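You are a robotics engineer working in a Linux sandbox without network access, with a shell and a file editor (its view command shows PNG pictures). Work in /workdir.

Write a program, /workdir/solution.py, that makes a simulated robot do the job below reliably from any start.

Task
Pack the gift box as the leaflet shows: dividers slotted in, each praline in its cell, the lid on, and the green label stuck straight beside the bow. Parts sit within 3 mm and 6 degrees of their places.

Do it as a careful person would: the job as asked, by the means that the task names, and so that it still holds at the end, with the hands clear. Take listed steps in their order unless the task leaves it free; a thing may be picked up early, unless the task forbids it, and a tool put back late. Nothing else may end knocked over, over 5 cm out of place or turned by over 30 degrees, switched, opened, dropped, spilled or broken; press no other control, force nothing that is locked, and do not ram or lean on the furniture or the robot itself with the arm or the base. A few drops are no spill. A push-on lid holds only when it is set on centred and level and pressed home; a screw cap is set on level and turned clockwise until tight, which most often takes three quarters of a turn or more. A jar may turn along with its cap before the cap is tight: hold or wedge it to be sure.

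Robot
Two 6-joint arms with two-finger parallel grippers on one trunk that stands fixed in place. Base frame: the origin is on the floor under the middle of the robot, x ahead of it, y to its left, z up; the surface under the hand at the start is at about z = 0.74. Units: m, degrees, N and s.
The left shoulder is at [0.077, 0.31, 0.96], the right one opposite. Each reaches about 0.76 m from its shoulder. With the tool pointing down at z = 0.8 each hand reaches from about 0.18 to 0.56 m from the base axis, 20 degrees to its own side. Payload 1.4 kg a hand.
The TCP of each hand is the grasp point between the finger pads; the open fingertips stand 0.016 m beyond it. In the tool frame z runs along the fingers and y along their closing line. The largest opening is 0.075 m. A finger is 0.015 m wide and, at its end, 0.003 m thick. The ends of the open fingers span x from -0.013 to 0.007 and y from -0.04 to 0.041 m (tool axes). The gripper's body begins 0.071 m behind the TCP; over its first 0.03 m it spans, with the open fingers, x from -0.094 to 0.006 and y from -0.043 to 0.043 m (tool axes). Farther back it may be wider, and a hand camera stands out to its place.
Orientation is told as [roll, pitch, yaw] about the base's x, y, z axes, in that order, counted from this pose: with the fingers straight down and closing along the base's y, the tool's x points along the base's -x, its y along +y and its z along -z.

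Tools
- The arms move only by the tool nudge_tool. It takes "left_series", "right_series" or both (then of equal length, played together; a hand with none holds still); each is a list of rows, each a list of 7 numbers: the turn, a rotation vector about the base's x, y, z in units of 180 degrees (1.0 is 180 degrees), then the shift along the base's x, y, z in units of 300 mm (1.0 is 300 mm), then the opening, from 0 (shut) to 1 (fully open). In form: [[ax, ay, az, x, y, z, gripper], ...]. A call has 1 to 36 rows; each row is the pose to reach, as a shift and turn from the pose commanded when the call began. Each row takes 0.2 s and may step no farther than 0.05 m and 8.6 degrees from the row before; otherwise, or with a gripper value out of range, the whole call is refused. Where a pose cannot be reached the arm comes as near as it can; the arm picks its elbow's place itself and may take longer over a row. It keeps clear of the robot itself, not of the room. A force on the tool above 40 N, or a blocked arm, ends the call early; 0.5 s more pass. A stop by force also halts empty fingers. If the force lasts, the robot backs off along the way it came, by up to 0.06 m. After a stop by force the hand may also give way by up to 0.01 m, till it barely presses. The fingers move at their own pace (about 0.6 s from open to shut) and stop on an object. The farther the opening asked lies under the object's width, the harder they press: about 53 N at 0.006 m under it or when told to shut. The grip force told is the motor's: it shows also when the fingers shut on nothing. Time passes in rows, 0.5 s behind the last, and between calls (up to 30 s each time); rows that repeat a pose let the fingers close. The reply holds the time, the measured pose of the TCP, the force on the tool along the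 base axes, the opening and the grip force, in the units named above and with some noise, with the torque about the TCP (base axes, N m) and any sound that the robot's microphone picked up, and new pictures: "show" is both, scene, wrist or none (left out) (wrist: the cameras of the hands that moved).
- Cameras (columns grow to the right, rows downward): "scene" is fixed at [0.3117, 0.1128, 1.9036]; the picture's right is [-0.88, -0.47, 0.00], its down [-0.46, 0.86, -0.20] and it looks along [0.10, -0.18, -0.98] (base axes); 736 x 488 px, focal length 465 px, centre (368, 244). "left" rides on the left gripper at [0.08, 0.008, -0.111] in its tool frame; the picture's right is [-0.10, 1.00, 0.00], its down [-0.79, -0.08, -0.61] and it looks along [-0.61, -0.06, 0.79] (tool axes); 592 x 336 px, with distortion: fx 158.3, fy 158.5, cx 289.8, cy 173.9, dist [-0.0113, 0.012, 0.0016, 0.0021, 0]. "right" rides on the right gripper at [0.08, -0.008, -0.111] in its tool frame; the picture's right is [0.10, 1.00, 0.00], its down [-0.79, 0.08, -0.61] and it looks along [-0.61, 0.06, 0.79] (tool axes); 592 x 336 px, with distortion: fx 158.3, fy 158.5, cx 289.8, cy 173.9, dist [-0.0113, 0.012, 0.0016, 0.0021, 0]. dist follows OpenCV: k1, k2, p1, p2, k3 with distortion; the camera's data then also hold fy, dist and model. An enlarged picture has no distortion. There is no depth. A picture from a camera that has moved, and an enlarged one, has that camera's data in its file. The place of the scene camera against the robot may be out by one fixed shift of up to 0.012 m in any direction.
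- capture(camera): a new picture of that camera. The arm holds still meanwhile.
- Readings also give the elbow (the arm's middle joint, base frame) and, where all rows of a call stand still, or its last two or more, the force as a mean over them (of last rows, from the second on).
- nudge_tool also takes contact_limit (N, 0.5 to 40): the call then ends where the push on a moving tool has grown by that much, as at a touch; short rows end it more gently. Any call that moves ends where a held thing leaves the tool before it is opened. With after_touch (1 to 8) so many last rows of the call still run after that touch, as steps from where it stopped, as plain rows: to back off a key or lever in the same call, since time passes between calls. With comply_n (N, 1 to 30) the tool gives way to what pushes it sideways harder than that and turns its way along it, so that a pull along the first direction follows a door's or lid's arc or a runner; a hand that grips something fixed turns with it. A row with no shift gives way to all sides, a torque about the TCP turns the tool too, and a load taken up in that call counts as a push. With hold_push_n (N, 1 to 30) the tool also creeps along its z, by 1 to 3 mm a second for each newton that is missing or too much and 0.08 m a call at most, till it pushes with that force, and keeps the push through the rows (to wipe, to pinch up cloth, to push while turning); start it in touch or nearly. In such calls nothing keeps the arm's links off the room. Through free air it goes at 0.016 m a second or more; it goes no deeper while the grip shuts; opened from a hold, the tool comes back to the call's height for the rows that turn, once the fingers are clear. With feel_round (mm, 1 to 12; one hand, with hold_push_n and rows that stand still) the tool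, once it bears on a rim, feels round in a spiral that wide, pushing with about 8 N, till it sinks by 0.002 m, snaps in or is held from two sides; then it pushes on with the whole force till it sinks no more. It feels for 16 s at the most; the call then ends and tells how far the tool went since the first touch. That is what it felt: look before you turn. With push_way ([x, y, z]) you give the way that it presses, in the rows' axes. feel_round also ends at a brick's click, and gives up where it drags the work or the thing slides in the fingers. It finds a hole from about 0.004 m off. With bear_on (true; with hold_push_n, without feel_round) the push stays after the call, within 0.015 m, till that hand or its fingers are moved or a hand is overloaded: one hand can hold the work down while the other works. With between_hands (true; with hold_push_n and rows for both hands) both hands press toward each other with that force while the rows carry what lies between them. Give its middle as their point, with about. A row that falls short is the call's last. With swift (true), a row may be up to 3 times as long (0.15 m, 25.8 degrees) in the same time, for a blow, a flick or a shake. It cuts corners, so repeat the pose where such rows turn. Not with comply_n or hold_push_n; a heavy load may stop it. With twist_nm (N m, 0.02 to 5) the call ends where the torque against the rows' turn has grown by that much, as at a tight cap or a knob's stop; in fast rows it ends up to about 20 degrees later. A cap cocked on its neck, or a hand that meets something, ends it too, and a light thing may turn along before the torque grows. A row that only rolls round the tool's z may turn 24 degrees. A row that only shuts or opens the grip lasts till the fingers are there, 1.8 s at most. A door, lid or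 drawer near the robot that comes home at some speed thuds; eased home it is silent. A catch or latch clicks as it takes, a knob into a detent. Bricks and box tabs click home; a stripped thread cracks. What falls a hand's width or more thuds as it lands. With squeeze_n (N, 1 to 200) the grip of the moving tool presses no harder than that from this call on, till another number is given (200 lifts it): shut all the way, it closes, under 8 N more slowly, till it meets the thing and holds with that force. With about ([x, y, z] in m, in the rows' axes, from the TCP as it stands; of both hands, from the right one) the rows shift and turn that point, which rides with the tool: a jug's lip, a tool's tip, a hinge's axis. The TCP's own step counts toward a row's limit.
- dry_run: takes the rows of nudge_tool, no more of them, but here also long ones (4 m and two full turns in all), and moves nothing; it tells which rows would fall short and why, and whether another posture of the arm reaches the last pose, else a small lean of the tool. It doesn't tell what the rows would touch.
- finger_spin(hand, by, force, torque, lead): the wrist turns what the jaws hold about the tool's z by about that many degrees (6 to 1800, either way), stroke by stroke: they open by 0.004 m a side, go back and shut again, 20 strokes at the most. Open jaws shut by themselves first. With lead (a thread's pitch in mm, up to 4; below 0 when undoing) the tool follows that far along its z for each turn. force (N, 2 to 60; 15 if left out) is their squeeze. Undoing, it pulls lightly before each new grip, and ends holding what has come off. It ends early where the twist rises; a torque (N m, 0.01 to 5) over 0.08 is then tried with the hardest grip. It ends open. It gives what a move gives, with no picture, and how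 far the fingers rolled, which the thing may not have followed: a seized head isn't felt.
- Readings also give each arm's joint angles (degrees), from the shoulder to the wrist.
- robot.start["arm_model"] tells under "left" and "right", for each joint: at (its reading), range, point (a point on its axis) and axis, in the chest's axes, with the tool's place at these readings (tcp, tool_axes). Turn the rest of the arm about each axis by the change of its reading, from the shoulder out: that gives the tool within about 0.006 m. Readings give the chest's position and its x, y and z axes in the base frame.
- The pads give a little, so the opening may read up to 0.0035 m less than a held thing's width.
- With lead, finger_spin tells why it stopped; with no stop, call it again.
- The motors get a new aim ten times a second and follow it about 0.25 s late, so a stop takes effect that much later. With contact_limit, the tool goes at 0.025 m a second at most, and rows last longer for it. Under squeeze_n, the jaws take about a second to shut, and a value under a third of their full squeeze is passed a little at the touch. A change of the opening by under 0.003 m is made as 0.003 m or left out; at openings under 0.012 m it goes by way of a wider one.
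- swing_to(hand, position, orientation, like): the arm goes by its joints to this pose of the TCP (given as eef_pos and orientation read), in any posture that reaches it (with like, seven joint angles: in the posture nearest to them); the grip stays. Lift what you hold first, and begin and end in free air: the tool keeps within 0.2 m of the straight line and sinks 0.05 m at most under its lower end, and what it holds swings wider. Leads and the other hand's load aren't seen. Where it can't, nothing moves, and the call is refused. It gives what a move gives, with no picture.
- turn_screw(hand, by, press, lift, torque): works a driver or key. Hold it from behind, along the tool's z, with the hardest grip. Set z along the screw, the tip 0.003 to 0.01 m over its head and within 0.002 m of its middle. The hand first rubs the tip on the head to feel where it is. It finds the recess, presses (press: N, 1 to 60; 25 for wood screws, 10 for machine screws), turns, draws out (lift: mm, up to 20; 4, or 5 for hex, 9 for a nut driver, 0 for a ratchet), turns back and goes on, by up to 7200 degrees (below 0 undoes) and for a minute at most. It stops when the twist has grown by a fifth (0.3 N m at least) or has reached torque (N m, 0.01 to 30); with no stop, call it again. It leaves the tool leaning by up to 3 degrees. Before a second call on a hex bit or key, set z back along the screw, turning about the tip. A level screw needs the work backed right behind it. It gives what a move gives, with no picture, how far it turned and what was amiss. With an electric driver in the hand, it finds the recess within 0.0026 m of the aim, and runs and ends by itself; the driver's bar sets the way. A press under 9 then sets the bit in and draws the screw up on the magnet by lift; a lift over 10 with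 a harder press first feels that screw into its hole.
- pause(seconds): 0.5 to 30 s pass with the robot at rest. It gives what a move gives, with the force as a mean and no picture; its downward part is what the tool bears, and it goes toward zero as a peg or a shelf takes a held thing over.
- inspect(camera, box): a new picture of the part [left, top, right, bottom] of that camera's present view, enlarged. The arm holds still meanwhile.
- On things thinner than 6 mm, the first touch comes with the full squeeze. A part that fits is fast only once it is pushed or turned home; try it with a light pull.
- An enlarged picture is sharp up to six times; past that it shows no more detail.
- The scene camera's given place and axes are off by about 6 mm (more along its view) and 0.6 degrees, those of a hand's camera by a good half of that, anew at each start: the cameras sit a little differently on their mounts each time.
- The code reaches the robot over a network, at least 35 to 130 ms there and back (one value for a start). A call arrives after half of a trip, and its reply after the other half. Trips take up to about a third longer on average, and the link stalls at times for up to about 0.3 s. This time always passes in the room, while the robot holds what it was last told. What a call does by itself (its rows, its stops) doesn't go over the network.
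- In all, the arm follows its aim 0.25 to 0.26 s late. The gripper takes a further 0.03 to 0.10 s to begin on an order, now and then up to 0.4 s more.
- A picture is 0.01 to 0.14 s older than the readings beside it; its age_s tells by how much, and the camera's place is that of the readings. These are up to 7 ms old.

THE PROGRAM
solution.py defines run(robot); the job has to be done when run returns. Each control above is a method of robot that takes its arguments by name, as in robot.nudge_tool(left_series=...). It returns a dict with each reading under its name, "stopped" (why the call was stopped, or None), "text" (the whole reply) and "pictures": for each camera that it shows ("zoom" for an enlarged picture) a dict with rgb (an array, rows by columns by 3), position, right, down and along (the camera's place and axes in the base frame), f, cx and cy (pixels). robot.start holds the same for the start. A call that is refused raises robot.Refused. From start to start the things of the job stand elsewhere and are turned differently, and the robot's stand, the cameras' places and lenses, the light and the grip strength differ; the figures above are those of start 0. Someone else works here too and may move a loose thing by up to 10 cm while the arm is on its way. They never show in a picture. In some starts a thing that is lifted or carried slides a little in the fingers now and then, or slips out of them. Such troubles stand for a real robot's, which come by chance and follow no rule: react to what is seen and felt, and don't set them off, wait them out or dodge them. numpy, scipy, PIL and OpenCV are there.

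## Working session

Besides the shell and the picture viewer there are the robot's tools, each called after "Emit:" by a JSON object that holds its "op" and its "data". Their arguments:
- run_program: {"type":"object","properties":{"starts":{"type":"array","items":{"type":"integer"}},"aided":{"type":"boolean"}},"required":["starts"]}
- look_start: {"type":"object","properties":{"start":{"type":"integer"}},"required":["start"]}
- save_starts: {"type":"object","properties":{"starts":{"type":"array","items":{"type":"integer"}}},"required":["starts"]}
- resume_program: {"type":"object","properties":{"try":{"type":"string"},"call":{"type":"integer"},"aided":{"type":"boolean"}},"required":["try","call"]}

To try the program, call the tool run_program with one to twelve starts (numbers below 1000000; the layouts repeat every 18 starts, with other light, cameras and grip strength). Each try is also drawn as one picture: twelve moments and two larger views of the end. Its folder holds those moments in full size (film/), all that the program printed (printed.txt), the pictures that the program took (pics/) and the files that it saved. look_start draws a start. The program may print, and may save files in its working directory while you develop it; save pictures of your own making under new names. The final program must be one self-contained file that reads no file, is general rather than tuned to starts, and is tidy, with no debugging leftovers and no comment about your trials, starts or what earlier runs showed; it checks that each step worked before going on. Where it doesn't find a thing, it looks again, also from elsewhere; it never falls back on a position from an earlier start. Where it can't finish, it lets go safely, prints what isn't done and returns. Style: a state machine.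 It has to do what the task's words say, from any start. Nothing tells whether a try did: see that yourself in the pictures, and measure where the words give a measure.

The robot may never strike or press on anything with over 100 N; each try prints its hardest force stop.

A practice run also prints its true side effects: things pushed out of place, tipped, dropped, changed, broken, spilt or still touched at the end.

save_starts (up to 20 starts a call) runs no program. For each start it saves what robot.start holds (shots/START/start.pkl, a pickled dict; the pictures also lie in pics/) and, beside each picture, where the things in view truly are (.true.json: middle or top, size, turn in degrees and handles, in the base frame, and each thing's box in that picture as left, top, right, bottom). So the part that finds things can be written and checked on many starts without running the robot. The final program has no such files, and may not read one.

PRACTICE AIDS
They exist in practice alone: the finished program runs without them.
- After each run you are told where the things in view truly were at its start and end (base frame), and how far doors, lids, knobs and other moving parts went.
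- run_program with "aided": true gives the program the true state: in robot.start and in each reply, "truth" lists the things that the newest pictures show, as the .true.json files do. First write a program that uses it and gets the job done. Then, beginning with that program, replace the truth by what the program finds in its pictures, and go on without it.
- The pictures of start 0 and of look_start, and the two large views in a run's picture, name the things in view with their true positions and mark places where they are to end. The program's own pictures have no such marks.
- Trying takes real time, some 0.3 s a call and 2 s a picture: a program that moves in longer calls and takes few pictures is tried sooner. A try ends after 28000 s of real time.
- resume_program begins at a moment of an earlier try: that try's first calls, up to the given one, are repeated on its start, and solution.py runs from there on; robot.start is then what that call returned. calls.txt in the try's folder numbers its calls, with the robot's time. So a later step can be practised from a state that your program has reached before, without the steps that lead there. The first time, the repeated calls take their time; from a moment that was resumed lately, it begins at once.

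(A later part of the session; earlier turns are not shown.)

```bash
cd /workdir && cat src/b_arm.py dev/trace.py build.sh
```

```text
# ---------------------------------------------------------------------------- the arms

FINGERS_DOWN = rot_y(180)
FULL_OPENING = 0.075
FINGERTIP = 0.016
# A finger's cross-sections along the tool's z: (z, x of its slanted edge, thickness).
FINGER_SECTIONS = np.array([(FINGERTIP, -0.005, 0.003), (-0.009, -0.029, 0.008),
                            (-0.03, -0.052, 0.017), (-0.068, -0.094, 0.027)])
UPPER_ARM, FOREARM, WRIST = 0.264, (0.245, 0.06), 0.074
WRIST_TO_TCP = shift(0.1663, 0, -0.044) @ rot_y(90)
JOINT_LOW = np.array([-148, -88, 22, -88, 2, -118.0])
JOINT_HIGH = np.array([173, 118, 175, 88, 178, 118.0])
COMFORT = np.array([20, 20, 40, 20, 20, 20.0])
FRICTION_BAND = np.array([0.3, 1.15, 0.75, 0.62, 0.65, 0.6])
ALL_BUT_ELBOW, SMOOTH_JOINTS = [0, 1, 3, 4, 5], [0, 3, 4, 5]


class Kinematics:
    """Closed-form model of one arm; side is 1 for the left and -1 for the right one."""

    def __init__(self, side, displacement=0.0):
        self.side = side
        self.shoulder = np.array([0.06, 0.3 * side, 0.96]) + displacement

    def forward(self, q):
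        s = self.side
        return (pose(self.shoulder, (0, 0, -s * q[0])) @ pose((0.02, 0, 0), (0, q[1], 0))
                @ pose((0, 0, UPPER_ARM), (0, q[2] - 90, 0))
                @ pose((FOREARM[0], 0, FOREARM[1]), (0, q[3], 0))
                @ pose((WRIST, 0, 0), (0, 0, s * (q[4] - 90))) @ rot_x(-s * q[5]) @ WRIST_TO_TCP)

    def inverse(self, tool):
        wrist = tool @ inv(WRIST_TO_TCP)
        w = wrist[:3, 3] - self.shoulder
        azimuth = heading(w)
        m = rot_z(-azimuth) @ wrist
        pitch = np.arctan2(-m[2, 0], m[0, 0])
        swing = np.degrees(np.arcsin(np.clip(m[1, 0], -1, 1)))
        roll = np.degrees(np.arctan2(-m[1, 2], m[1, 1]))
        out = np.hypot(w[0], w[1]) - 0.02 - WRIST * np.cos(pitch)
        rise = w[2] + WRIST * np.sin(pitch)
        a, b, d = UPPER_ARM, np.hypot(*FOREARM), np.hypot(out, rise)
        bend, lift = np.degrees(np.arccos(np.clip(
            [(d * d - a * a - b * b) / (2 * a * b), (a * a + d * d - b * b) / (2 * a * d)], -1, 1)))
        upper = 90 - heading((out, rise)) - lift
        elbow = bend + heading(FOREARM)
        return np.array([-self.side * azimuth, upper, elbow, np.degrees(pitch) - upper - elbow + 90,
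                         90 + self.side * swing, -self.side * roll])

    def nearest(self, tool, q, free, height_weight=1.0):
        """Joint angles that put the TCP at the tool's position, moving only the free joints."""
        def miss(angles):
            now = self.forward(angles)
            return np.r_[(tool[:3, 3] - now[:3, 3]) * [1e3, 1e3, 1e3 * height_weight],
                         rotation_vector(tool @ inv(now)) * [0.3, 0.3, 1.5]]
        q = q.copy()
        for _ in range(2):
            error = miss(q)
            slopes = np.array([error - miss(q + 0.01 * np.eye(6)[j]) for j in free]).T / 0.01
            q[free] += np.linalg.lstsq(slopes, error, rcond=None)[0]
        return q

    def margin(self, tool):
        """Degrees left to the nearest joint limit; negative when out of reach."""
        q = self.inverse(tool)
        return min((q - JOINT_LOW).min(), (JOINT_HIGH - q).min())

    def strain(self, tool):
        """What it costs to hold this pose: nothing while all joints are well within their range."""
        q = self.inverse(tool)
        margins = np.minimum(q - JOINT_LOW, JOINT_HIGH - q)
        return np.inf if margins.min() < 2 else float(np.square(np.maximum(1 - margins / COMFORT, 0)).sum())

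    def line(self, start, end, step):
        distance, angle = gap(start, end)
        count = int(max(distance / step, angle / 6)) + 1
        return [np.clip(self.inverse(blend(start, end, (k + 1) / count)), JOINT_LOW, JOINT_HIGH)
                for k in range(count)]

    def azimuth(self, point):
        return heading(np.asarray(point)[:2] - self.shoulder[:2])


class Arm:
    """Moves one arm. Each joint is led by its friction band, so that it stops where it should.

    Poses and joint angles are the readings corrected by the joints' calibrated offsets.
    """

    def __init__(self, robot, readings, name):
        self.robot, self.readings, self.name = robot, readings, name
        self.stated = self.model = Kinematics(1 if name == "left" else -1)
        self.offsets, self.calibrated = np.zeros(6), False
        if "pictures" not in readings or name not in readings["pictures"]: return  #DEV
        self.command = self.reading
        self.lens = readings["pictures"][name]
        self.stated_mount = self.mount = inv(self.reading) @ stated_camera(self.lens)
        self.gains = np.ones(3)
        self.grip = min(1.0, self.opening / FULL_OPENING)
        self.lead = {1: FRICTION_BAND.copy(), -1: -FRICTION_BAND}

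    @property
    def reading(self):
        roll, pitch, yaw = self.readings[self.name + "_orientation"]
        return at(self.readings[self.name + "_eef_pos"],
                  rot_z(yaw) @ rot_y(pitch) @ rot_x(roll) @ FINGERS_DOWN)

    @property
    def joints(self):
        return self.stated.inverse(self.reading) + self.offsets

    @property
    def pose(self):
        return self.model.forward(self.joints)

    @property
    def opening(self):
        return self.readings[self.name + "_opening"]

    @property
    def slack(self):
        """The command's offset at which no joint is pushed either way."""
        return (self.lead[1] + self.lead[-1]) / 2

    def send(self, commands, **options):
        """Plays commanded poses, split up to fit the row limits."""
        poses, last = [], self.command
        for target in commands:
            distance, angle = gap(last, target)
            count = int(max(distance / 0.048, angle / 8.3)) + 1
            poses += [blend(last, target, (k + 1) / count) for k in range(count)]
            last = target
        for first in range(0, len(poses), 36):
            part = poses[first:first + 36]
            rows = [[*rotation_vector(p @ inv(self.command)) / 180,
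                     *(p[:3, 3] - self.command[:3, 3]) / 0.3, self.grip] for p in part]
            reply = self.robot.nudge_tool(**{self.name + "_series": np.array(rows).tolist()}, **options)
            self.readings.update(reply)
            self.command = part[-1]
            if reply["stopped"]:
                self.command = self.reading
                self.lead = {1: FRICTION_BAND.copy(), -1: -FRICTION_BAND}
                raise Setback(reply["stopped"])

    def follow(self, path, free=True):
        """Follows a path of joint angles and eases off. In free air it learns from where it came to rest."""
        last, way, commands = self.joints, np.zeros(6), []
        for q in path:
            moving = np.abs(q - last) > 0.06
            way = np.where(moving, np.sign(q - last), way)
            last = np.where(moving, q, last)
            leads = np.where(way > 0, self.lead[1], np.where(way < 0, self.lead[-1], self.slack))
            commands.append(self.stated.forward(last + leads - self.offsets))
        commands += [commands[-1]] * 2 + [self.stated.forward(last + self.slack - self.offsets)]
        self.send(commands)
        lesson = np.clip(0.5 * (last - self.joints), -0.25, 0.25) * free
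        for sign in (1, -1):
            learned = self.lead[sign] + np.where(way == sign, lesson, 0)
            self.lead[sign] = sign * np.clip(sign * learned, 0.4 * FRICTION_BAND, 1.9 * FRICTION_BAND)

    def line(self, *targets, step=0.03, free=True):
        """Moves the TCP along straight lines, at most step metres per row."""
        stops = (self.pose, *targets)
        self.follow([q for a, b in zip(stops, targets) for q in self.model.line(a, b, step)], free)

    def creep(self, target, step=0.003):
        """A short, slow and exact move. The elbow, which sticks and jumps, stays as it is."""
        start, q, path = self.pose, self.joints, []
        count = int(gap(start, target)[0] / step) + 1
        for k in range(count):
            q = self.model.nearest(blend(start, target, (k + 1) / count), q, ALL_BUT_ELBOW)
            path.append(q)
        self.follow(path)

    def settle(self, target, sideways=0.0005, height=0.0015, tries=6):
        """Repeats small corrections, each with the smoothest joints that can make it."""
        for _ in range(tries):
            off = target[:3, 3] - self.pose[:3, 3]
            turn = rotation_vector(target @ inv(self.pose))
            LOG("  settle", off * 1e3, turn)  #DEV
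            if norm(turn[:2]) > 1.3 or norm(off) > 0.008:
                self.line(target, step=0.01)
            elif abs(off[2]) > height or norm(off[:2]) > sideways or abs(turn[2]) > 0.3:
                smooth = self.model.nearest(target, self.joints, SMOOTH_JOINTS, 0.05)
                if abs(self.model.forward(smooth)[2, 3] - target[2, 3]) < height:
                    self.follow([smooth])
                else:
                    self.creep(target)
            else:
                break

    def swing(self, target):
        """Goes by the joints, in free air. This also tells where the command stands."""
        joints = self.model.inverse(target) - self.offsets
        command = self.stated.forward(joints)
        turn = command @ inv(FINGERS_DOWN)
        angles = np.degrees([np.arctan2(turn[2, 1], turn[2, 2]), -np.arcsin(turn[2, 0]),
                             np.arctan2(turn[1, 0], turn[0, 0])])
        self.readings.update(self.robot.swing_to(
            hand=self.name, position=command[:3, 3].tolist(), orientation=angles.tolist(),
            like=np.insert(joints, 2, 0).tolist()))
        self.command = command

    def open_to(self, width, **options):
        self.grip = float(np.clip(width / FULL_OPENING, 0, 1))
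        self.send([self.command], **options)

    def close(self, force=200):
        """Shuts the fingers and returns the width at which they stop."""
        self.open_to(0, squeeze_n=force)
        return self.opening

    def facing(self, point, tilt, turn=0.0):
        """The tool at a point, leaning away from the shoulder and rolled round its own axis."""
        return at(point, rot_z(self.model.azimuth(point)) @ rot_y(-tilt) @ rot_z(turn) @ FINGERS_DOWN)

    def look(self, points, border=0.01):
        """An enlarged picture of the hand camera that takes in these points."""
        seen = apply(inv(self.pose @ self.mount), points).reshape(-1, 3)
        depth = np.maximum(seen[:, 2:], 0.05)
        pixels = seen[:, :2] / depth * self.lens["f"] + [self.lens["cx"], self.lens["cy"]]
        size, margin = np.array(self.lens["rgb"].shape[1::-1]), border * self.lens["f"] / depth
        low, high = (pixels - margin).min(0), (pixels + margin).max(0)
        half = size / 2 * np.clip(((high - low) / size).max(), 1 / 5, 0.9)
        middle = np.clip((low + high) / 2, half, size - half)
        box = np.r_[middle - half, middle + half].round().astype(int).tolist()
        picture = self.robot.inspect(camera=self.name, box=box)["pictures"]["zoom"]
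        joints = self.stated.inverse(stated_camera(picture) @ inv(self.stated_mount)) + self.offsets
        tool = self.model.forward(joints)
        return View(picture, tool @ self.mount, tool, self.opening, self.gains)


# ---- dev only
import pickle, time, os, io
np.set_printoptions(precision=2, suppress=True, linewidth=200)
VIEWS = []; COUNT = [0]; DEV = {}
def NOTE_VIEW(view, picture, gains):
    view.index = DEV['robot'].calls
    pickle.dump(dict(pic={k: v for k, v in picture.items()}, camera=view.camera, tool=view.tool, opening=view.opening, gains=gains), open('v%03d.pkl' % view.index, 'wb'))
def TRACE(view, points, found, misses, seen):
    im = view.rgb[:, :, ::-1].clip(0,255).astype(np.uint8).copy()
    for q, m in zip(found, misses): im[int(round(q[1])), int(round(q[0]))] = (0, 255, 0) if abs(m) < .9 else (255, 0, 255)
    COUNT[0] += 1; cv2.imwrite('t%03d_%03d.jpg' % (view.index, COUNT[0]), im, [1, 93])
def V(T): return np.round(as_vector(T) * ([1e3] * 3 + [1] * 3), 1).tolist()
def LOG(*a):
    with open('log.txt', 'a') as f: print('[%d]' % DEV['robot'].calls, *a, file=f)
class WATCH:
    def __init__(self, robot): self.inner, self.calls, self.start, self.Refused = robot, 0, robot.start, robot.Refused; DEV['robot'] = self
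    def __getattr__(self, name):
        def call(**k):
            self.calls += 1; r = getattr(self.inner, name)(**k)
            if r.get('stopped'): LOG('STOPPED', r['stopped'])
            if r.get('truth'): DEV['truth'] = r['truth']; pickle.dump(r['truth'], open('truth%03d.pkl' % self.calls, 'wb'))
            for line in r['text'].splitlines():
                if not line.startswith(('time_s', 'left_', 'right_', 'chest', 'left joints allow', 'right joints allow', 'taken')) and name != 'inspect': LOG('TEXT', line[:200])
            return r
        return call
def FIXED():
    d = {k: v for k, v in globals().items() if isinstance(v, (Shape, Divider))}
    d.update({'K%d' % i: v for i, v in enumerate(KINDS)}); d.update({'C%d' % i: v for i, v in enumerate(CELLS)}); d.update({'S%d' % i: v for i, v in enumerate(SHORT_DIVIDERS)})
    d.update({k: v for k, v in globals().items() if isinstance(v, type) and v.__module__ == Shape.__module__}); d['robot'] = DEV['robot']
    return d
def CHECKPOINT(robot, job, state):
    ids = {id(v): k for k, v in FIXED().items()}
    class P(pickle.Pickler):
        def persistent_id(self, o): return ids.get(id(o))
    LOG('STATE', state.__name__, job.left.readings.get('time_s'), round(time.time() - DEV.setdefault('t0', time.time())))
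    with open('ck%03d.pkl' % robot.calls, 'wb') as f: P(f, 2).dump((job, state.__name__, robot.calls))
def RESUME(robot, job, state):
    if not os.path.exists('/workdir/dev/resume.txt') or robot.start.get('time_s') == 0: return job, state
    fixed = FIXED()
    class U(pickle.Unpickler):
        def persistent_load(self, k): return fixed[k]
    path, *name = open('/workdir/dev/resume.txt').read().split()
    old, was, robot.calls = U(open(path, 'rb')).load()
    old.left.readings.update({k: v for k, v in robot.start.items() if k.startswith(('left_', 'right_', 'time'))})
    for k, v in job.__dict__.items(): old.__dict__.setdefault(k, v)
    return old, getattr(old, name[0] if name else was)
def SHOT(arm, points, border=.01): return arm.look(points, border)
def SCENE(job, P, size):
    r = DEV['robot']
    if 'scene' not in DEV: DEV['scene'] = View(r.capture(camera='scene')['pictures']['scene'])
    v = DEV['scene']; u = v.project(P); w = max(30, .65 * size * v.focal / norm(P - v.camera[:3, 3])); u = np.clip(u, [w, w * .663], v.size - [w, w * .663])
    p = r.inspect(camera='scene', box=[int(x) for x in (u[0] - w, u[1] - w * .663, u[0] + w, u[1] + w * .663)])['pictures']['zoom']
    cv2.imwrite('s%03d.png' % r.calls, p['rgb'][:, :, ::-1])
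def FINAL(self):
    SCENE(self, self.known[PACKAGE][:3, 3], .25)
def TRUE(self, cell):
    t = DEV.get('truth')
    if not t: return ''
    box = [x for x in t if x['name'] == 'praline box']
    if not box: return ''
    pts = [x['centre'] for x in t if 'divider' in x['name'] or x['name'] == 'praline box']
    yaw = box[0]['yaw']; yaw += 180 * (abs(wrap(yaw - yaw_of(self.known[BOX]))) > 90)
    if abs(wrap(yaw - yaw_of(self.known[BOX]))) < 1: yaw += np.clip(wrap(yaw_of(self.known[BOX]) - yaw), -.5, .5)
    B = pose(np.mean(pts, 0) if len(pts) == 7 else box[0]['centre'], UP * yaw) @ cell.pose
    for x in t:
        p = apply(inv(B), x['centre'])
        if cell.kind.name in x['name'] and norm(p[:2]) < .02: return 'TRUE', (p[:2] * 1e3).round(1).tolist(), x['tilt'], round(wrap(x['yaw'] - yaw, 90 if cell.kind.flats == 90 else 60))
    return ''
#!/bin/bash
# build.sh [exp.py ...] = dev build ; build.sh final = clean build
cd /workdir
if [ "$1" = final ]; then cat src/*.py | grep -v '#DEV$' | grep -v '^#MASKS' > solution.py; else cat src/*.py dev/trace.py $@ > solution.py; fi
python3 -m py_compile solution.py && rm -rf __pycache__
```

```bash
cd /workdir && ./build.sh && cat src/c_vision.py src/d_parts.py
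```

```text
# ---------------------------------------------------------------------------- pictures

# Ranges of log(red / green), log(blue / green) and lightness against the picture's bright parts.
COLOURS = {
    "any": ((-9, 9), (-9, 9), (-1, 9)),
    "hand": ((-0.25, 0.25), (-0.5, 0.3), (-1, 0.55)),
    "reddish": ((0.33, 9), (-0.5, 0.4)),
    "maroon": ((0.33, 9), (-0.14, 0.4), (-1, 0.52)),
    "lining": ((0.74, 9), (-0.3, 0.4), (-1, 0.3)),
    "veiled": ((0.12, 9), (-0.12, 0.4), (-1, 0.62)),
    "gold": ((0.0, 0.5), (-9, -0.68)),
    "wood": ((0.2, 0.62), (-0.68, -0.24)),
    "label": ((-9, -0.38), (-9, -0.7)),
    "dark": ((0.07, 0.3), (-0.27, 0.0), (-1, 0.38)),
    "milk": ((0.2, 0.46), (-0.46, -0.19), (0.12, 0.62)),
    "brown": ((0.18, 0.7), (-0.6, -0.03)),
    "cream": ((-0.03, 0.11), (-0.3, -0.12), (0.55, 9)),
    "pink": ((0.3, 0.75), (-0.04, 0.25), (0.36, 9)),
    "green": ((-0.42, -0.15), (-0.8, -0.35)),
    "red": ((1.05, 9), (-9, 9)),
}


class View:
    """An undistorted picture with its camera's pose and soft masks of the parts' colours."""

    def __init__(self, picture, camera=None, tool=None, opening=FULL_OPENING, gains=1.0):
        self.rgb = (picture["rgb"] * gains).astype(np.float32)
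        self.size = np.array(self.rgb.shape[1::-1])
        self.focal = picture["f"]
        self.centre = np.array([picture["cx"], picture["cy"]]) - 0.5
        self.camera = stated_camera(picture) if camera is None else camera
        self.tool, self.opening = tool, opening
        NOTE_VIEW(self, picture, gains)  #DEV
        soft = cv2.GaussianBlur(self.rgb, (0, 0), 0.8) + 4
        self.u, self.v = np.log(soft[..., 0] / soft[..., 1]), np.log(soft[..., 2] / soft[..., 1])
        self.light = soft.mean(2) / np.percentile(soft[::4, ::4].mean(2), 90)
        self.masks = {}

    def pixels(self, seen):
        return seen[..., :2] / np.maximum(seen[..., 2:], 1e-3) * self.focal + self.centre

    def project(self, points):
        return self.pixels(apply(inv(self.camera), points))

    def holds(self, pixels, border=0):
        return ((pixels >= border) & (pixels <= self.size - 1 - border)).all(-1)

    @staticmethod
    def sample(image, pixels):
        pixels = pixels.astype(np.float32)
        return cv2.remap(image, pixels[..., 0], pixels[..., 1], cv2.INTER_LINEAR)

    def mask(self, name):
        """A colour's soft mask; 'not a b' is whatever shows neither colour."""
        if name not in self.masks:
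            first, *others = name.split()
            self.masks[name] = (np.prod([1 - self.mask(other) for other in others], axis=0)
                                if first == "not" else self.tinted(*COLOURS[first]))
        return self.masks[name]

    def tinted(self, u, v, light=(0, 9)):
        """How well each pixel lies within these ranges of redness, blueness and lightness."""
        mask = 1.0
        for image, (low, high), soft in ((self.u, u, 0.03), (self.v, v, 0.03), (self.light, light, 0.03)):
            mask = mask * ramp(image, low - soft, low + soft) * ramp(-image, -high - soft, -high + soft)
        return mask

    @cached_property
    def clear(self):
        """What the camera's own hand does not hide."""
        clear = np.ones(self.rgb.shape[:2], np.float32)
        for body in hand_bodies(self.opening) if self.tool is not None else ():
            cv2.fillConvexPoly(clear, cv2.convexHull(self.project(apply(self.tool, body)).astype(np.int32)), 0)
        return cv2.erode(clear, np.ones((9, 9)))


def stated_camera(picture):
    left, _, right = np.linalg.svd(np.array([picture["right"], picture["down"], picture["along"]]).T)
    camera = pose(picture["position"])
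    camera[:3, :3] = left @ right
    return camera


def edge(start, end, inward, step=0.002, trim=0.002):
    """Rows of (point, direction, way to the inside) along a straight edge of a model."""
    start, end = np.array(start, float), np.array(end, float)
    length, direction = norm(end - start), unit(end - start)
    along = np.linspace(trim, length - trim, max(1, int(length / step)))[:, None]
    return np.hstack([start + along * direction, np.tile([*direction, *inward], (len(along), 1))])


def outline(corners, eye, step=0.002):
    """The edges that bound a convex body as seen from the eye."""
    middle = corners.mean(0)
    forward = unit(middle - eye)
    across = np.linalg.svd(forward[None])[2][1:]
    flat = (corners - eye) @ across.T / ((corners - eye) @ forward)[:, None]
    ring = corners[cv2.convexHull(flat.astype(np.float32), returnPoints=False).ravel()]
    return np.vstack([edge(a, b, middle - a, step, min(step, norm(b - a)) / 2)
                      for a, b in zip(ring, np.roll(ring, 1, axis=0))])


def find_steps(view, pixels, normals, inside, outside, reach):
    """Along each normal, the place where the inside colour gives way to the outside one."""
    offsets = np.arange(-reach - 4, reach + 4.01, 0.5)
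    lines = pixels[:, None] + normals[:, None] * offsets[:, None]
    count, rows = len(offsets) - 16, np.arange(len(pixels))

    def moved(values, by):
        return values[:, 8 + by:8 + by + count]
    inner, outer, colours = (view.sample(image, lines) for image in (inside, outside, view.rgb))
    match = np.minimum(moved(inner, -6) + moved(inner, -4), moved(outer, 4) + moved(outer, 6)) / 2
    contrast = norm(moved(colours, 2) - moved(colours, -2), axis=2)
    score = (match > 0.5) * match * contrast / (contrast + 15) * (1 - 0.3 * np.abs(offsets[8:-8]) / reach)
    best = score.argmax(1)
    profile = colours[rows[:, None], best[:, None] + np.arange(3, 14)]
    change = profile[:, -1] - profile[:, 0]
    slope = np.maximum((np.diff(profile, axis=1) * change[:, None]).sum(2), 0) ** 2
    offset = offsets[best + 8] + slope @ (np.arange(10) / 2 - 2.25) / (slope.sum(1) + 1e-9)
    found = pixels + normals * offset[:, None]
    return found, (score[rows, best] > 0) & view.holds(found, 4) & (norm(change, axis=1) > 8)


@dataclass
class Fit:
    pose: np.ndarray
    covariance: np.ndarray
    hits: int
    share: float


def as_vector(frame):
    return np.r_[frame[:3, 3], rotation_vector(frame)]


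def track(view, model, guess, spread, reaches=(16, 8, 4, 2, 2), start=None):
    """Fits a model's edges to a picture, given a guess with this spread in its own axes.

    model(eye) lists (edge rows, inside colour, outside colour) as seen from the eye.
    """
    prior = inv(view.camera) @ guess
    seen, stiffness = prior if start is None else inv(view.camera) @ start, np.diag(1 / np.square(spread))
    for reach in reaches:
        matches, total = [], 0
        for rows, inside, outside in model(inv(seen)[:3, 3]):
            pixels, ahead, inward = (view.pixels(apply(seen, rows[:, :3] + 1e-4 * step))
                                     for step in (0, rows[:, 3:6], unit(rows[:, 6:9])))
            normals = unit(ahead - pixels)[:, ::-1] * [1, -1]
            normals *= np.sign(((pixels - inward) * normals).sum(1))[:, None]
            found, good = find_steps(view, pixels, normals, view.mask(inside), view.mask(outside), reach)
            shown = view.holds(pixels, 4) & (view.sample(view.clear, pixels[None])[0] > 0.5)
            matches.append(np.hstack([rows[:, :3], found, normals])[good & shown])
            total += shown.sum()
        points, found, normals = np.split(np.vstack(matches), [3, 5], axis=1)
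        for turn in range(6):
            scale = max(0.4, 0.4 * reach / 2 ** turn, reach / 10)
            moved = apply(seen, points)
            misses = ((view.pixels(moved) - found) * normals).sum(1)
            by_shift = np.c_[normals, -(normals * moved[:, :2]).sum(1) / moved[:, 2]]
            by_shift = by_shift * (view.focal / moved[:, 2:]) @ seen[:3, :3]
            slopes = np.c_[by_shift, np.radians(np.cross(points, by_shift))]
            weights = 1 / (1 + (misses / scale) ** 2) ** 2 / (6 * scale ** 2)
            curvature = slopes.T @ (slopes * weights[:, None]) + stiffness
            step = np.linalg.solve(curvature, slopes.T @ (weights * misses) + stiffness @ as_vector(inv(prior) @ seen))
            seen = seen @ pose(-step[:3], -step[3:])
    hits = int((np.abs(misses) < 0.9).sum())
    TRACE(view, points, found, misses, seen)  #DEV
    return Fit(view.camera @ seen, inv(curvature), hits, hits / max(total, 20))


def search(view, pattern, area, yaws, cell=0.003):
    """Where a flat pattern shows best on the table: (score, pose).

    The pattern lists (colour, height, weight, region(x, y)); area is (x0, x1, y0, y1).
    """
    radius, layers = pattern
    x, y = np.meshgrid(np.arange(area[0] - radius, area[1] + radius, cell),
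                       np.arange(area[2] - radius, area[3] + radius, cell), indexing="ij")
    maps = []
    for colour, height, _, _ in layers:
        pixels = view.project(np.stack([x, y, np.full_like(x, TABLE + height)], -1))
        maps.append(view.sample(view.mask(colour) * view.clear, pixels))
    steps = np.arange(-int(radius / cell), int(radius / cell) + 1) * cell
    u, v = np.meshgrid(steps, steps, indexing="ij")
    scores = []
    for yaw in np.radians(yaws):
        local = u * np.cos(yaw) + v * np.sin(yaw), v * np.cos(yaw) - u * np.sin(yaw)
        regions = [region(*local).astype(np.float32) for _, _, _, region in layers]
        scores.append(sum(cv2.filter2D(image, -1, region * layer[2] / region.sum())
                          for image, region, layer in zip(maps, regions, layers)))
    scores = np.array(scores) * ((x >= area[0]) & (x <= area[1]) & (y >= area[2]) & (y <= area[3]))
    way, i, j = np.unravel_index(scores.argmax(), scores.shape)
    return float(scores.max()), pose((x[i, j], y[i, j], TABLE), UP * yaws[way])


def spots(view, rings, height, area, cell=0.003):
    """Round things at this height above the table: (score, position) of each one.

    rings lists (colour, radius, weight); they are circles that face the camera.
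    """
    x, y = np.meshgrid(np.arange(area[0], area[1], cell), np.arange(area[2], area[3], cell), indexing="ij")
    seen = apply(inv(view.camera), np.stack([x, y, np.full_like(x, TABLE + height)], -1)).astype(np.float32)
    right = unit(np.cross(seen, [0, 1, 0]))
    down = unit(np.cross(seen, right))
    score = 0
    for colour, radius, weight in rings:
        mask = view.mask(colour) * view.clear
        for angle in np.radians(np.arange(0, 360, 40)):
            pixels = view.pixels(seen + radius * (np.cos(angle) * right + np.sin(angle) * down))
            score = score + view.sample(mask, pixels) * weight / 9
    score = cv2.GaussianBlur(score, (0, 0), 0.5) * view.holds(view.pixels(seen), 8) * (seen[..., 2] > 0.05)
    found = []
    while score.max() > 0.55:
        k = np.unravel_index(score.argmax(), score.shape)
        near = np.hypot(x - x[k], y - y[k]) < 0.024
        peak = near * np.maximum(score - 0.8 * score[k], 0)
        found.append((float(score[k]), np.array([np.average(x, weights=peak), np.average(y, weights=peak), TABLE])))
        score[near] = 0
    return found


def within(length, width, x0=0.0, y0=0.0):
    return lambda x, y: (np.abs(x - x0) <= length / 2) & (np.abs(y - y0) <= width / 2)


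def band(length, width, thickness):
    outer, inner = within(length, width), within(length - 2 * thickness, width - 2 * thickness)
    return lambda x, y: outer(x, y) & ~inner(x, y)


def around(point, radius):
    return point[0] - radius, point[0] + radius, point[1] - radius, point[1] + radius


# ---------------------------------------------------------------------------- the parts

TABLE = 0.74
BOX_LENGTH, BOX_WIDTH, BOX_HEIGHT, WALL, FLOOR, PITCH = 0.239, 0.082, 0.030, 0.003, 0.004, 0.039
DIVIDER_HEIGHT, DIVIDER_THICKNESS, RACK_HEIGHT = 0.016, 0.002, 0.010
LABEL_LENGTH, LABEL_WIDTH, DISPENSER_HEIGHT = 0.06, 0.05, 0.076


@dataclass(eq=False)
class Shape:
    """A kind of thing. Its frame lies in the middle of its underside."""
    name: str
    size: tuple
    edges: callable
    pattern: tuple = None
    share: float = 0.45

    @cached_property
    def corners(self):
        return cuboid(*self.size)


def cuboid(length, width, height, foot=0.0):
    return np.array([(x * length / 2, y * width / 2, foot + z * height)
                     for x in (-1, 1) for y in (-1, 1) for z in (0, 1)])


def hand_bodies(opening):
    """Corner points of the convex pieces of the two fingers, in the tool's frame."""
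    levels = [[(x, opening / 2 + y, z) for x in (0.006, back) for y in (0, thickness)]
              for z, back, thickness in FINGER_SECTIONS]
    return [np.array(a + b) * [1, side, 1] for side in (-1, 1) for a, b in zip(levels, levels[1:])]


def finger_edges(_eye):
    """The outline of the fully open fingertips, in the tool's frame."""
    rows = []
    for side in (-1, 1):
        y = FULL_OPENING / 2
        for start, end, inward, step in (
                ((0.006, y + 0.0034, 0.013), (0.006, y + 0.0068, -0.006), (0, -1, 0), 0.001),
                ((0.005, y, 0.0156), (-0.004, y, 0.0156), (0, 1, 0), 0.001),
                ((-0.0062, y, 0.0141), (-0.017, y, 0.0023), (0, 1, 0), 0.001),
                ((0.006, y + 0.0016, 0.016), (0.006, y + 0.0024, 0.016), (0, 0, -1), 0.0004)):
            rows.append(edge(*np.array([start, end, inward]) * [1, side, 1], step, 0))
    return [(np.vstack(rows), "hand", "not hand")]


def pinching_edges(eye):
    """The outline of the nearer fingertip on a thin plate, as seen from the side."""
    y = np.sign(eye[1]) * 0.003
    corners = np.array([(0.006, y, -0.02), (0.006, y, FINGERTIP), (-0.005, y, FINGERTIP), (-0.029, y, -0.009)])
    return [(np.vstack([edge(a, b, corners.mean(0) - a, 0.0007, 0.0015) for a, b in zip(corners, corners[1:])]),
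             "hand", "not hand")]


def box_edges(eye):
    """The box's outline, the inner edge of its rim and the borders of its golden floor."""
    outer, rims, floor, rim = [outline(BOX.corners, eye)], [], [], UP * BOX_HEIGHT
    for k in range(4):
        out, along = rot_z(90 * k)[:3, :2].T

        def side(a, b, height, inward):
            return edge(out * a - along * b + height, out * a + along * b + height, inward)
        a, b = np.roll([BOX_LENGTH / 2 - WALL, BOX_WIDTH / 2 - WALL], k)
        if eye @ out > a:
            floor.append(side(a, b, rim, out))
        elif eye @ out < a - 0.15 * eye[2]:
            rims.append(side(a, b, rim, -UP))
            rows = side(a, b, UP * FLOOR, UP)
            sight = rows[:, :3] + (eye - rows[:, :3]) * (BOX_HEIGHT - FLOOR) / (eye[2] - FLOOR)
            shown = (np.abs(sight[:, :2]) < [BOX_LENGTH / 2 - WALL, BOX_WIDTH / 2 - WALL]).all(1)
            floor.append(rows[shown & (np.abs(wrap(rows[:, :3] @ along, PITCH)) > 0.008)])
    return [(np.vstack(rows), inside, outside) for rows, inside, outside in (
        (outer, "reddish", "not reddish"), (rims, "lining", "not lining"), (floor, "reddish", "gold")) if rows]


def rack_edges(eye):
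    return [(outline(RACK.corners, eye), "wood", "not wood gold")]


def label_edges(eye):
    return [(outline(LABEL.corners, eye, 0.001), "label", "not label")]


def label_front_edges(_eye):
    """The label's far edge and the sides next to it, in a frame on that edge."""
    half = LABEL_WIDTH / 2
    rows = [edge((-0.012, y, 0), (0, y, 0), (0, -y, 0), 0.0005, 0.001) for y in (-half, half)]
    return [(np.vstack(rows + [edge((0, -half, 0), (0, half, 0), (-1, 0, 0), 0.001)]), "label", "not label")]


BOX = Shape("box", (BOX_LENGTH, BOX_WIDTH, BOX_HEIGHT), box_edges, (0.14, [
    ("maroon", BOX_HEIGHT, 1.0, band(BOX_LENGTH, BOX_WIDTH, 0.005)),
    ("maroon", BOX_HEIGHT, -0.5, within(0.2, 0.02)),
    ("gold", BOX_HEIGHT / 2, 0.3, within(0.2, 0.05))]), 0.35)
RACK = Shape("rack", (0.15, 0.26, RACK_HEIGHT), rack_edges, (0.17, [
    ("wood", RACK_HEIGHT, 1.0, band(0.15, 0.26, 0.012)),
    ("wood", RACK_HEIGHT, -0.7, band(0.175, 0.285, 0.012))]))
LABEL = Shape("label", (LABEL_LENGTH, LABEL_WIDTH, 0), label_edges, (0.05, [
    ("label", DISPENSER_HEIGHT, 1.0, band(LABEL_LENGTH, LABEL_WIDTH, 0.008)),
    ("label", DISPENSER_HEIGHT, -0.5, band(LABEL_LENGTH + 0.02, LABEL_WIDTH + 0.02, 0.008)),
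    ("label", DISPENSER_HEIGHT, -0.3, within(0.012, 0.02, 0.013))]))


@dataclass(eq=False)
class Divider:
    """A divider with its slot in the rack's frame and its place in the box's frame."""
    length: float
    slot: np.ndarray
    place: np.ndarray

    @property
    def size(self):
        return self.length, DIVIDER_THICKNESS, DIVIDER_HEIGHT

    def edges(self, eye):
        return [(outline(cuboid(*self.size), eye, 0.001), "gold", "not gold")]


LONG_DIVIDER = Divider(0.232, pose((0.054, 0, FLOOR), UP * 90), shift(z=FLOOR))
SHORT_DIVIDERS = [Divider(0.075, shift(-0.029, 0.05 * k, FLOOR), pose((-PITCH * k, 0, FLOOR), UP * 90))
                  for k in (0, 1, -1, 2, -2)]
DIVIDERS = (LONG_DIVIDER, *SHORT_DIVIDERS)

LID_LENGTH, LID_WIDTH, LID_HEIGHT, LID_WALL, RIBBON, BOW = 0.244, 0.087, 0.015, 0.002, 0.016, 0.061
LID_SEAT = shift(z=0.018)


def ribbon_edges(eye):
    """The lid's ribbon, from the bow down to the foot of the nearer side."""
    near, half, top = np.sign(eye[1]) * (LID_WIDTH / 2 + 0.0008), RIBBON / 2, LID_HEIGHT + 0.0005
    rows = [edge((x, y, top), (x, near, z), (-x, 0, 0), 0.0007, 0.001)
            for x in (-half, half) for y, z in ((0.3 * near, top), (near, 0))]
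    end = 0 if abs(eye[1]) > abs(near) else top
    rows.append(edge((-half, near, end), (half, near, end), (0, -near, top - end), 0.0007))
    return [(np.vstack(rows), "gold", "not gold")]


def lid_edges(eye):
    rim = outline(LID.corners, eye, 0.003)
    return [(rim[np.abs(rim[:, 0]) > RIBBON], "not gold", "not gold")] + ribbon_edges(eye)


def package_edges(eye):
    """Both borders of the box's rim as it shows through the clear lid, and the foot of a wall in plain view."""
    rows = []
    for k in range(4):
        out, along = rot_z(90 * k)[:3, :2].T
        a, b = np.roll([BOX_LENGTH / 2, BOX_WIDTH / 2], k)
        plain = eye @ out > a + 0.4 * eye[2]
        for middle, inward in ((out * (a - WALL) + UP * BOX_HEIGHT, out),
                               (out * a, UP) if plain else (out * a + UP * BOX_HEIGHT, -out)):
            rows.append(edge(middle - along * b, middle + along * b, inward, trim=0.005))
    return [(np.vstack(rows), "veiled", "not veiled")]


def bow_pattern(height):
    return [("gold", height, 0.7, within(RIBBON, LID_WIDTH)), ("gold", height + 0.01, 0.3, within(BOW, RIBBON))]


LID = Shape("lid", (LID_LENGTH, LID_WIDTH, LID_HEIGHT), lid_edges, (
    0.08, bow_pattern(LID_HEIGHT) + [("gold", LID_HEIGHT, -2.0, band(0.12, 0.12, 0.012))]))
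PACKAGE = Shape("closed box", (LID_LENGTH, LID_WIDTH, LID_SEAT[2, 3] + LID_HEIGHT), package_edges, (
    0.14, bow_pattern(BOX_HEIGHT)[:1] + [("veiled", BOX_HEIGHT, 0.7, band(BOX_LENGTH, BOX_WIDTH, 0.005))]), 0.35)
LABEL_PLACE, LABEL_FRONT = pose((0.0748, 0, PACKAGE.size[2] + 0.0013), UP * 90), shift(LABEL_LENGTH / 2)


def turned(profile, sides=28):
    """Corner points of a body with these (radius, height) pairs, given in millimetres."""
    angles = np.radians(90 + np.arange(sides) * 360 / sides)
    return np.array([(r * np.cos(a), r * np.sin(a), z) for r, z in profile for a in angles]) / 1000


def rounded_block(width, height, radius):
    ball = [rot_z(a)[:3, :3] @ rot_y(b)[:3, 0] for a in range(0, 360, 45) for b in range(-90, 91, 45)]
    return (cuboid(width - 2 * radius, width - 2 * radius, height - 2 * radius, radius)[:, None]
            + radius * np.array(ball)).reshape(-1, 3)


DOME = turned(((13.5, 0), (13.5, 11), (12.4, 16), (9.3, 19.8), (4.5, 21.7), (1, 22)))
NUT = turned(((5.3, 17.5), (5.3, 19.6), (3, 21.6)))


@dataclass(eq=False)
class Kind:
    """A kind of praline. It has flats every `flats` degrees and looks the same every `period`."""
    name: str
    colour: str
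    body: np.ndarray
    width: float = 0.027
    flats: float = 0
    period: float = 0
    share: float = 0.5

    @property
    def spot_height(self):
        return 0.021 if self.colour == "cream" else 0.012

    def spots(self, view, area):
        rings = ((self.colour, 0.008, 0.75), (self.colour, 0.004, 0.25), (self.colour, 0.02, -1.3), ("label", 0.02, -1.0))
        if self.colour == "cream":
            rings = ("milk", 0.002, 1.0), ("not cream", 0.0085, -1.0)
        return spots(view, rings, self.spot_height, area)

    def fit(self, view, guess, spread, yaws=(0,), on_gold=False):
        """Fits the patch of colour first and the exact outline then. A white praline's patch is its nut."""
        white = self.colour == "cream"

        def patch(eye):
            if white:
                return [(outline(NUT, eye, 0.0005), "brown", "not brown")]
            return [(outline(self.body, eye, 0.001), *(("not gold", "gold") if on_gold else (self.colour, "not " + self.colour)))]

        def exact(eye):
            rim = outline(self.body, eye, 0.001)
            return [(rim, "any", "any")] + patch(eye) if white else [(rim, "any", "any" if on_gold else "not " + self.colour)]
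        size = view.focal / norm(guess[:3, 3] - view.camera[:3, 3])
        reaches = [max(2.0, reach * size) for reach in (0.007, 0.004, 0.002, 0.001)]
        rough = max((track(view, patch, guess @ rot_z(yaw), spread, reaches) for yaw in yaws), key=lambda fit: fit.share)
        fit = track(view, exact, at(guess[:3, 3], rough.pose), spread, (reaches[-1], 3, 2), rough.pose)
        fit.share = min(fit.share, 3 * rough.share)
        if self.period > self.flats:
            x, y = np.meshgrid(*[np.linspace(-0.008, 0.008, 33)] * 2)
            top = view.sample(view.light, view.project(apply(fit.pose, np.stack([x, y, np.full_like(x, 0.0208)], -1))))
            fit.pose = fit.pose @ rot_z(90 * (len(yaws) > 1 and top.mean(1).std() > top.mean(0).std()))
        return fit


KINDS = (Kind("dark dome", "dark", DOME * 0.987),
         Kind("white nut", "cream", turned(((12.8, 0), (13.5, 16.2), (12.3, 18)))),
         Kind("square milk", "milk", rounded_block(0.0246, 0.02, 0.002), 0.025, 90, 180),
         Kind("pink fluted", "pink", DOME * (1.008, 1.008, 1), share=0.33),
         Kind("green pistachio", "green", turned(((14.55, 0), (14.55, 16.4), (11.7, 20.5)), 6), 0.025, 60, 60),
         Kind("red dome", "red", DOME * 0.988))


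@dataclass(eq=False)
class Praline:
    kind: Kind
    pose: np.ndarray
    staged: bool = False
    size = (0.029, 0.029, 0.022)


# The leaflet's back row from left to right, then its front row; places are in the box's frame.
CELLS = ([Praline(kind, shift((k - 2.5) * PITCH, PITCH / 2, FLOOR)) for k, kind in enumerate(KINDS)]
         + [Praline(kind, shift((k - 2.5) * PITCH, -PITCH / 2, FLOOR)) for k, kind in enumerate(KINDS[::-1])])
```

Emit:
{"op": "run_program", "data": {"starts": [40,32], "aided": true}}

```text
start 40: the program ran to its end; ended at 1646 s after 704 calls; force stops 0; side effects: none; picture: runs/030_start40/film.png
truly, at the start (base frame, m): praline box middle [0.536, -0.131, 0.756], turned 92.0 degrees; long divider middle [0.512, -0.485, 0.752], turned -114.0 degrees; short divider middle [0.477, -0.36, 0.752], turned -24.0 degrees; short divider middle [0.457, -0.406, 0.752], turned -24.0 degrees; short divider middle [0.436, -0.451, 0.752], turned -24.0 degrees; short divider middle [0.416, -0.497, 0.752], turned -24.0 degrees; short divider middle [0.396, -0.543, 0.752], turned -24.0 degrees; dark dome praline middle [0.415, 0.138, 0.751], turned 0.0 degrees; dark dome praline middle [0.433, -0.02, 0.751], turned -58.0 degrees; white nut praline middle [0.789, 0.172, 0.749], turned -41.0 degrees; white nut praline middle [0.66, 0.181, 0.754], turned 38.0 degrees; square milk praline middle [0.418, 0.275, 0.75], turned 101.0 degrees; square milk praline middle [0.52, 0.194, 0.755], turned -121.0 degrees; pink fluted praline middle [0.595, 0.102, 0.756], turned -90.0 degrees; pink fluted praline middle [0.595, 0.045, 0.756], turned -90.0 degrees; green pistachio praline middle [0.715, 0.138, 0.75], turned -19.0 degrees
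truly, at the end (base frame, m): praline box middle [0.355, -0.163, 0.756], turned -31.0 degrees; long divider middle [0.355, -0.163, 0.753], turned -31.0 degrees; short divider middle [0.422, -0.203, 0.753], turned 59.0 degrees; short divider middle [0.389, -0.184, 0.753], turned 59.0 degrees; short divider middle [0.355, -0.163, 0.753], turned 59.0 degrees; short divider middle [0.322, -0.143, 0.752], turned 59.0 degrees; short divider middle [0.289, -0.123, 0.752], turned 59.0 degrees; dark dome praline middle [0.428, -0.229, 0.756], turned -16.0 degrees; dark dome praline middle [0.282, -0.097, 0.755], turned -28.0 degrees; white nut praline middle [0.806, 0.149, 0.749], turned -38.0 degrees; white nut praline middle [0.395, -0.211, 0.754], turned 6.0 degrees; square milk praline middle [0.362, -0.191, 0.755], turned -31.0 degrees; square milk praline middle [0.348, -0.137, 0.755], turned 149.0 degrees; pink fluted praline middle [0.328, -0.171, 0.755], turned -106.0 degrees; pink fluted praline middle [0.381, -0.157, 0.755], turned -106.0 degrees; green pistachio praline middle [0.415, -0.179, 0.755], turned -93.0 degrees
Giving up: the fingers missed the praline
Not done: pack a white nut praline, put the lid on, stick the label on

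start 32: the program ran to its end; ended at 1796 s after 736 calls; force stops 0; side effects: none; picture: runs/030_start32/film.png
truly, at the start (base frame, m): praline box middle [0.378, -0.089, 0.756], turned 118.0 degrees; long divider middle [0.607, -0.366, 0.752], turned -89.0 degrees; short divider middle [0.522, -0.267, 0.752], turned 1.0 degrees; short divider middle [0.523, -0.317, 0.752], turned 1.0 degrees; short divider middle [0.524, -0.367, 0.752], turned 1.0 degrees; short divider middle [0.524, -0.417, 0.752], turned 1.0 degrees; short divider middle [0.525, -0.467, 0.752], turned 1.0 degrees; dark dome praline middle [0.452, 0.206, 0.754], turned -141.0 degrees; dark dome praline middle [0.38, 0.086, 0.751], turned 20.0 degrees; white nut praline middle [0.602, 0.315, 0.754], turned -90.0 degrees; white nut praline middle [0.694, 0.299, 0.749], turned 42.0 degrees; square milk praline middle [0.313, 0.351, 0.75], turned -155.0 degrees; square milk praline middle [0.372, 0.167, 0.75], turned -166.0 degrees; pink fluted praline middle [0.545, 0.201, 0.756], turned -90.0 degrees; pink fluted praline middle [0.496, 0.156, 0.756], turned -23.0 degrees; green pistachio praline middle [0.688, 0.218, 0.75], turned -50.0 degrees
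truly, at the end (base frame, m): praline box middle [0.344, -0.148, 0.756], turned 153.0 degrees; long divider middle [0.344, -0.149, 0.753], turned 153.0 degrees; short divider middle [0.413, -0.184, 0.753], turned 62.0 degrees; short divider middle [0.379, -0.167, 0.753], turned 63.0 degrees; short divider middle [0.343, -0.148, 0.753], turned 63.0 degrees; short divider middle [0.308, -0.13, 0.753], turned 63.0 degrees; short divider middle [0.274, -0.113, 0.752], turned 63.0 degrees; dark dome praline middle [0.408, -0.211, 0.772], turned -162.0 degrees; dark dome praline middle [0.425, -0.212, 0.756], turned 21.0 degrees; white nut praline middle [0.386, -0.193, 0.754], turned -90.0 degrees; white nut praline middle [0.694, 0.299, 0.749], turned 42.0 degrees; square milk praline middle [0.35, -0.175, 0.755], turned 153.0 degrees; square milk praline middle [0.372, 0.167, 0.75], turned -166.0 degrees; pink fluted praline middle [0.313, -0.162, 0.775], turned -114.0 degrees; pink fluted praline middle [0.32, -0.154, 0.755], turned -35.0 degrees; green pistachio praline middle [0.688, 0.218, 0.75], turned -50.0 degrees
Giving up: a praline is not to be seen
Not done: pack a pink fluted praline, pack a red dome praline, pack a green pistachio praline, pack a pink fluted praline, pack a square milk praline, pack a white nut praline, pack a dark dome praline, put the lid on, stick the label on
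```

```bash
cd /workdir; for s in 40 32; do echo == $s; grep "SETB\|check \|final\|far edge\|dab\|rack left\|pull\|TRUE" runs/030_start$s/log.txt | cut -c1-200; done
```

```text
== 40
[137] SETBACK a divider stands 9 mm high
[282] ('TRUE', [-0.5, 1.5], 1, 0)
[287] check square milk 0.76 [-0.5, 0.5, 0.0, 0.0, -0.0, 0.4] ('TRUE', [-0.6, 1.5], 0, 0)
[314] ('TRUE', [0.5, 0.3], 1, 14)
[319] check dark dome 0.57 [0.5, -0.4, 0.0, -0.0, -0.0, -0.0] ('TRUE', [0.4, -0.6], 1, 15)
[346] check red dome 0.52 [-0.4, 2.9, 0.0, -0.0, -0.0, 0.0] 
[366] check red dome 0.54 [-2.3, 0.1, 0.0, 0.0, -0.0, 0.0] 
[375] SETBACK the fingers missed the praline
[381] check red dome 0.54 [-3.2, -0.5, 0.0, 0.0, 0.0, -0.0] 
[390] SETBACK the fingers missed the praline
[396] check red dome 0.59 [-2.4, -0.6, 0.1, 0.0, 0.0, -0.0] 
[426] ('TRUE', [0.1, 1.0], 2, -15)
[431] check pink fluted 0.37 [-0.1, 1.0, 0.0, -0.0, -0.0, -0.0] ('TRUE', [0.1, 0.9], 1, -15)
[456] ('TRUE', [-0.9, 1.7], 2, -22)
[461] check white nut 0.77 [0.1, 0.9, -0.1, -0.0, 0.0, 0.0] ('TRUE', [-0.2, 1.7], 1, -22)
[494] check green pistachio 1.00 [1.0, 2.3, 0.1, 0.0, 0.0, -0.7] 
[508] check green pistachio 1.00 [0.4, -0.8, 0.2, 0.0, 0.0, 0.1] 
[527] ('TRUE', [-0.4, 0.4], 2, 3)
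[532] check dark dome 0.75 [-0.5, 1.1, 0.1, -0.0, 0.0, -0.0] ('TRUE', [-0.7, 0.2], 0, 3)
[557] ('TRUE', [0.2, 0.8], 1, 0)
[562] check square milk 0.51 [-0.6, 0.7, 0.0, 0.0, 0.0, 0.1] ('TRUE', [0.1, 0.7], 0, 0)
[591] check red dome 0.48 [-0.2, 1.4, 0.0, -0.0, 0.0, -0.0] 
[620] ('TRUE', [0.5, 1.1], 1, -15)
[625] check pink fluted 0.36 [1.5, 0.6, 0.0, -0.0, 0.0, -0.0] ('TRUE', [0.6, 1.0], 0, -15)
[650] ('TRUE', [-0.9, 2.7], 1, 0)
[655] check green pistachio 0.98 [0.1, 1.6, 0.3, 0.0, 0.0, -1.4] ('TRUE', [-0.9, 2.5], 0, -2)
[663] SETBACK the fingers missed the praline
[673] SETBACK the fingers missed the praline
[680] SETBACK the white nut praline is not where it was
[686] SETBACK the white nut praline is not where it was
[692] SETBACK the white nut praline is not where it was
[703] SETBACK the fingers missed the praline
== 32
[57] STATE pull_rack 164.2 171
[57] pull [-45.0, -20.0, 0.0, 0.0, 0.0, 0.0]
[63] rack left [-43.25 -19.9   -0.  ] [1.9, 0.1, 1.3]
[65] rack left [-16.83  -6.96  -0.  ] [1.5, 2.3, 1.7]
[67] rack left [-2.93  2.18 -0.  ] [2.5, 0.1, 0.7]
[107] rack left [40.29 19.87 -0.  ] [-0.4, 0.1, -0.7]
[109] rack left [13.8   7.02 -0.  ] [-2.9, -0.5, 1.3]
[111] rack left [ 0.54 -0.34 -0.  ] [-1.9, -1.3, 2.9]
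[298] ('TRUE', [-0.5, 2.0], 1, 0)
[303] check square milk 0.85 [0.1, 1.4, 0.2, -0.0, 0.0, -0.1] ('TRUE', [-0.1, 1.1], 0, 0)
[324] SETBACK stopped in row 17 (right hand): the held thing left the tool; the commanded pose is now the measured one
[355] SETBACK the dark dome praline does not go into its cell
[367] ('TRUE', [2.8, 7.8], 13, 26)
[372] check dark dome 0.55 [1.0, 1.1, 0.0, -0.0, 0.0, 0.0] ('TRUE', [6.5, 6.1], 14, 25)
[400] ('TRUE', [-0.7, -2.8], 0, -8)
[405] check pink fluted 0.30 [-1.1, -2.2, 0.0, 0.0, -0.0, -0.0] ('TRUE', [-0.7, -2.8], 0, -8)
[405] SETBACK the pink fluted praline is not in its cell
[438] check red dome 0.64 [-0.7, 1.0, 0.1, -0.0, -0.0, 0.0] 
[443] SETBACK the pink fluted praline is not where it was
[462] SETBACK the fingers missed the praline
[480] ('TRUE', [-3.1, -1.6], 4, -24)
[485] check pink fluted 0.30 [-1.1, -2.6, 0.0, 0.0, -0.0, -0.0] ('TRUE', [0.9, 6.9], 18, -28)
[485] SETBACK the pink fluted praline is not in its cell
[514] ('TRUE', [-1.0, 0.3], 1, -1)
[519] check white nut 0.80 [0.2, 0.5, -0.1, -0.0, -0.0, 0.0] ('TRUE', [-0.2, 0.4], 0, -2)
[546] check green pistachio 1.00 [0.6, 0.9, 0.2, 0.0, 0.0, -1.8] 
[575] SETBACK a praline is not to be seen
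[607] SETBACK a praline is not to be seen
[639] SETBACK a praline is not to be seen
[671] SETBACK a praline is not to be seen
[703] SETBACK a praline is not to be seen
[735] SETBACK a praline is not to be seen
```

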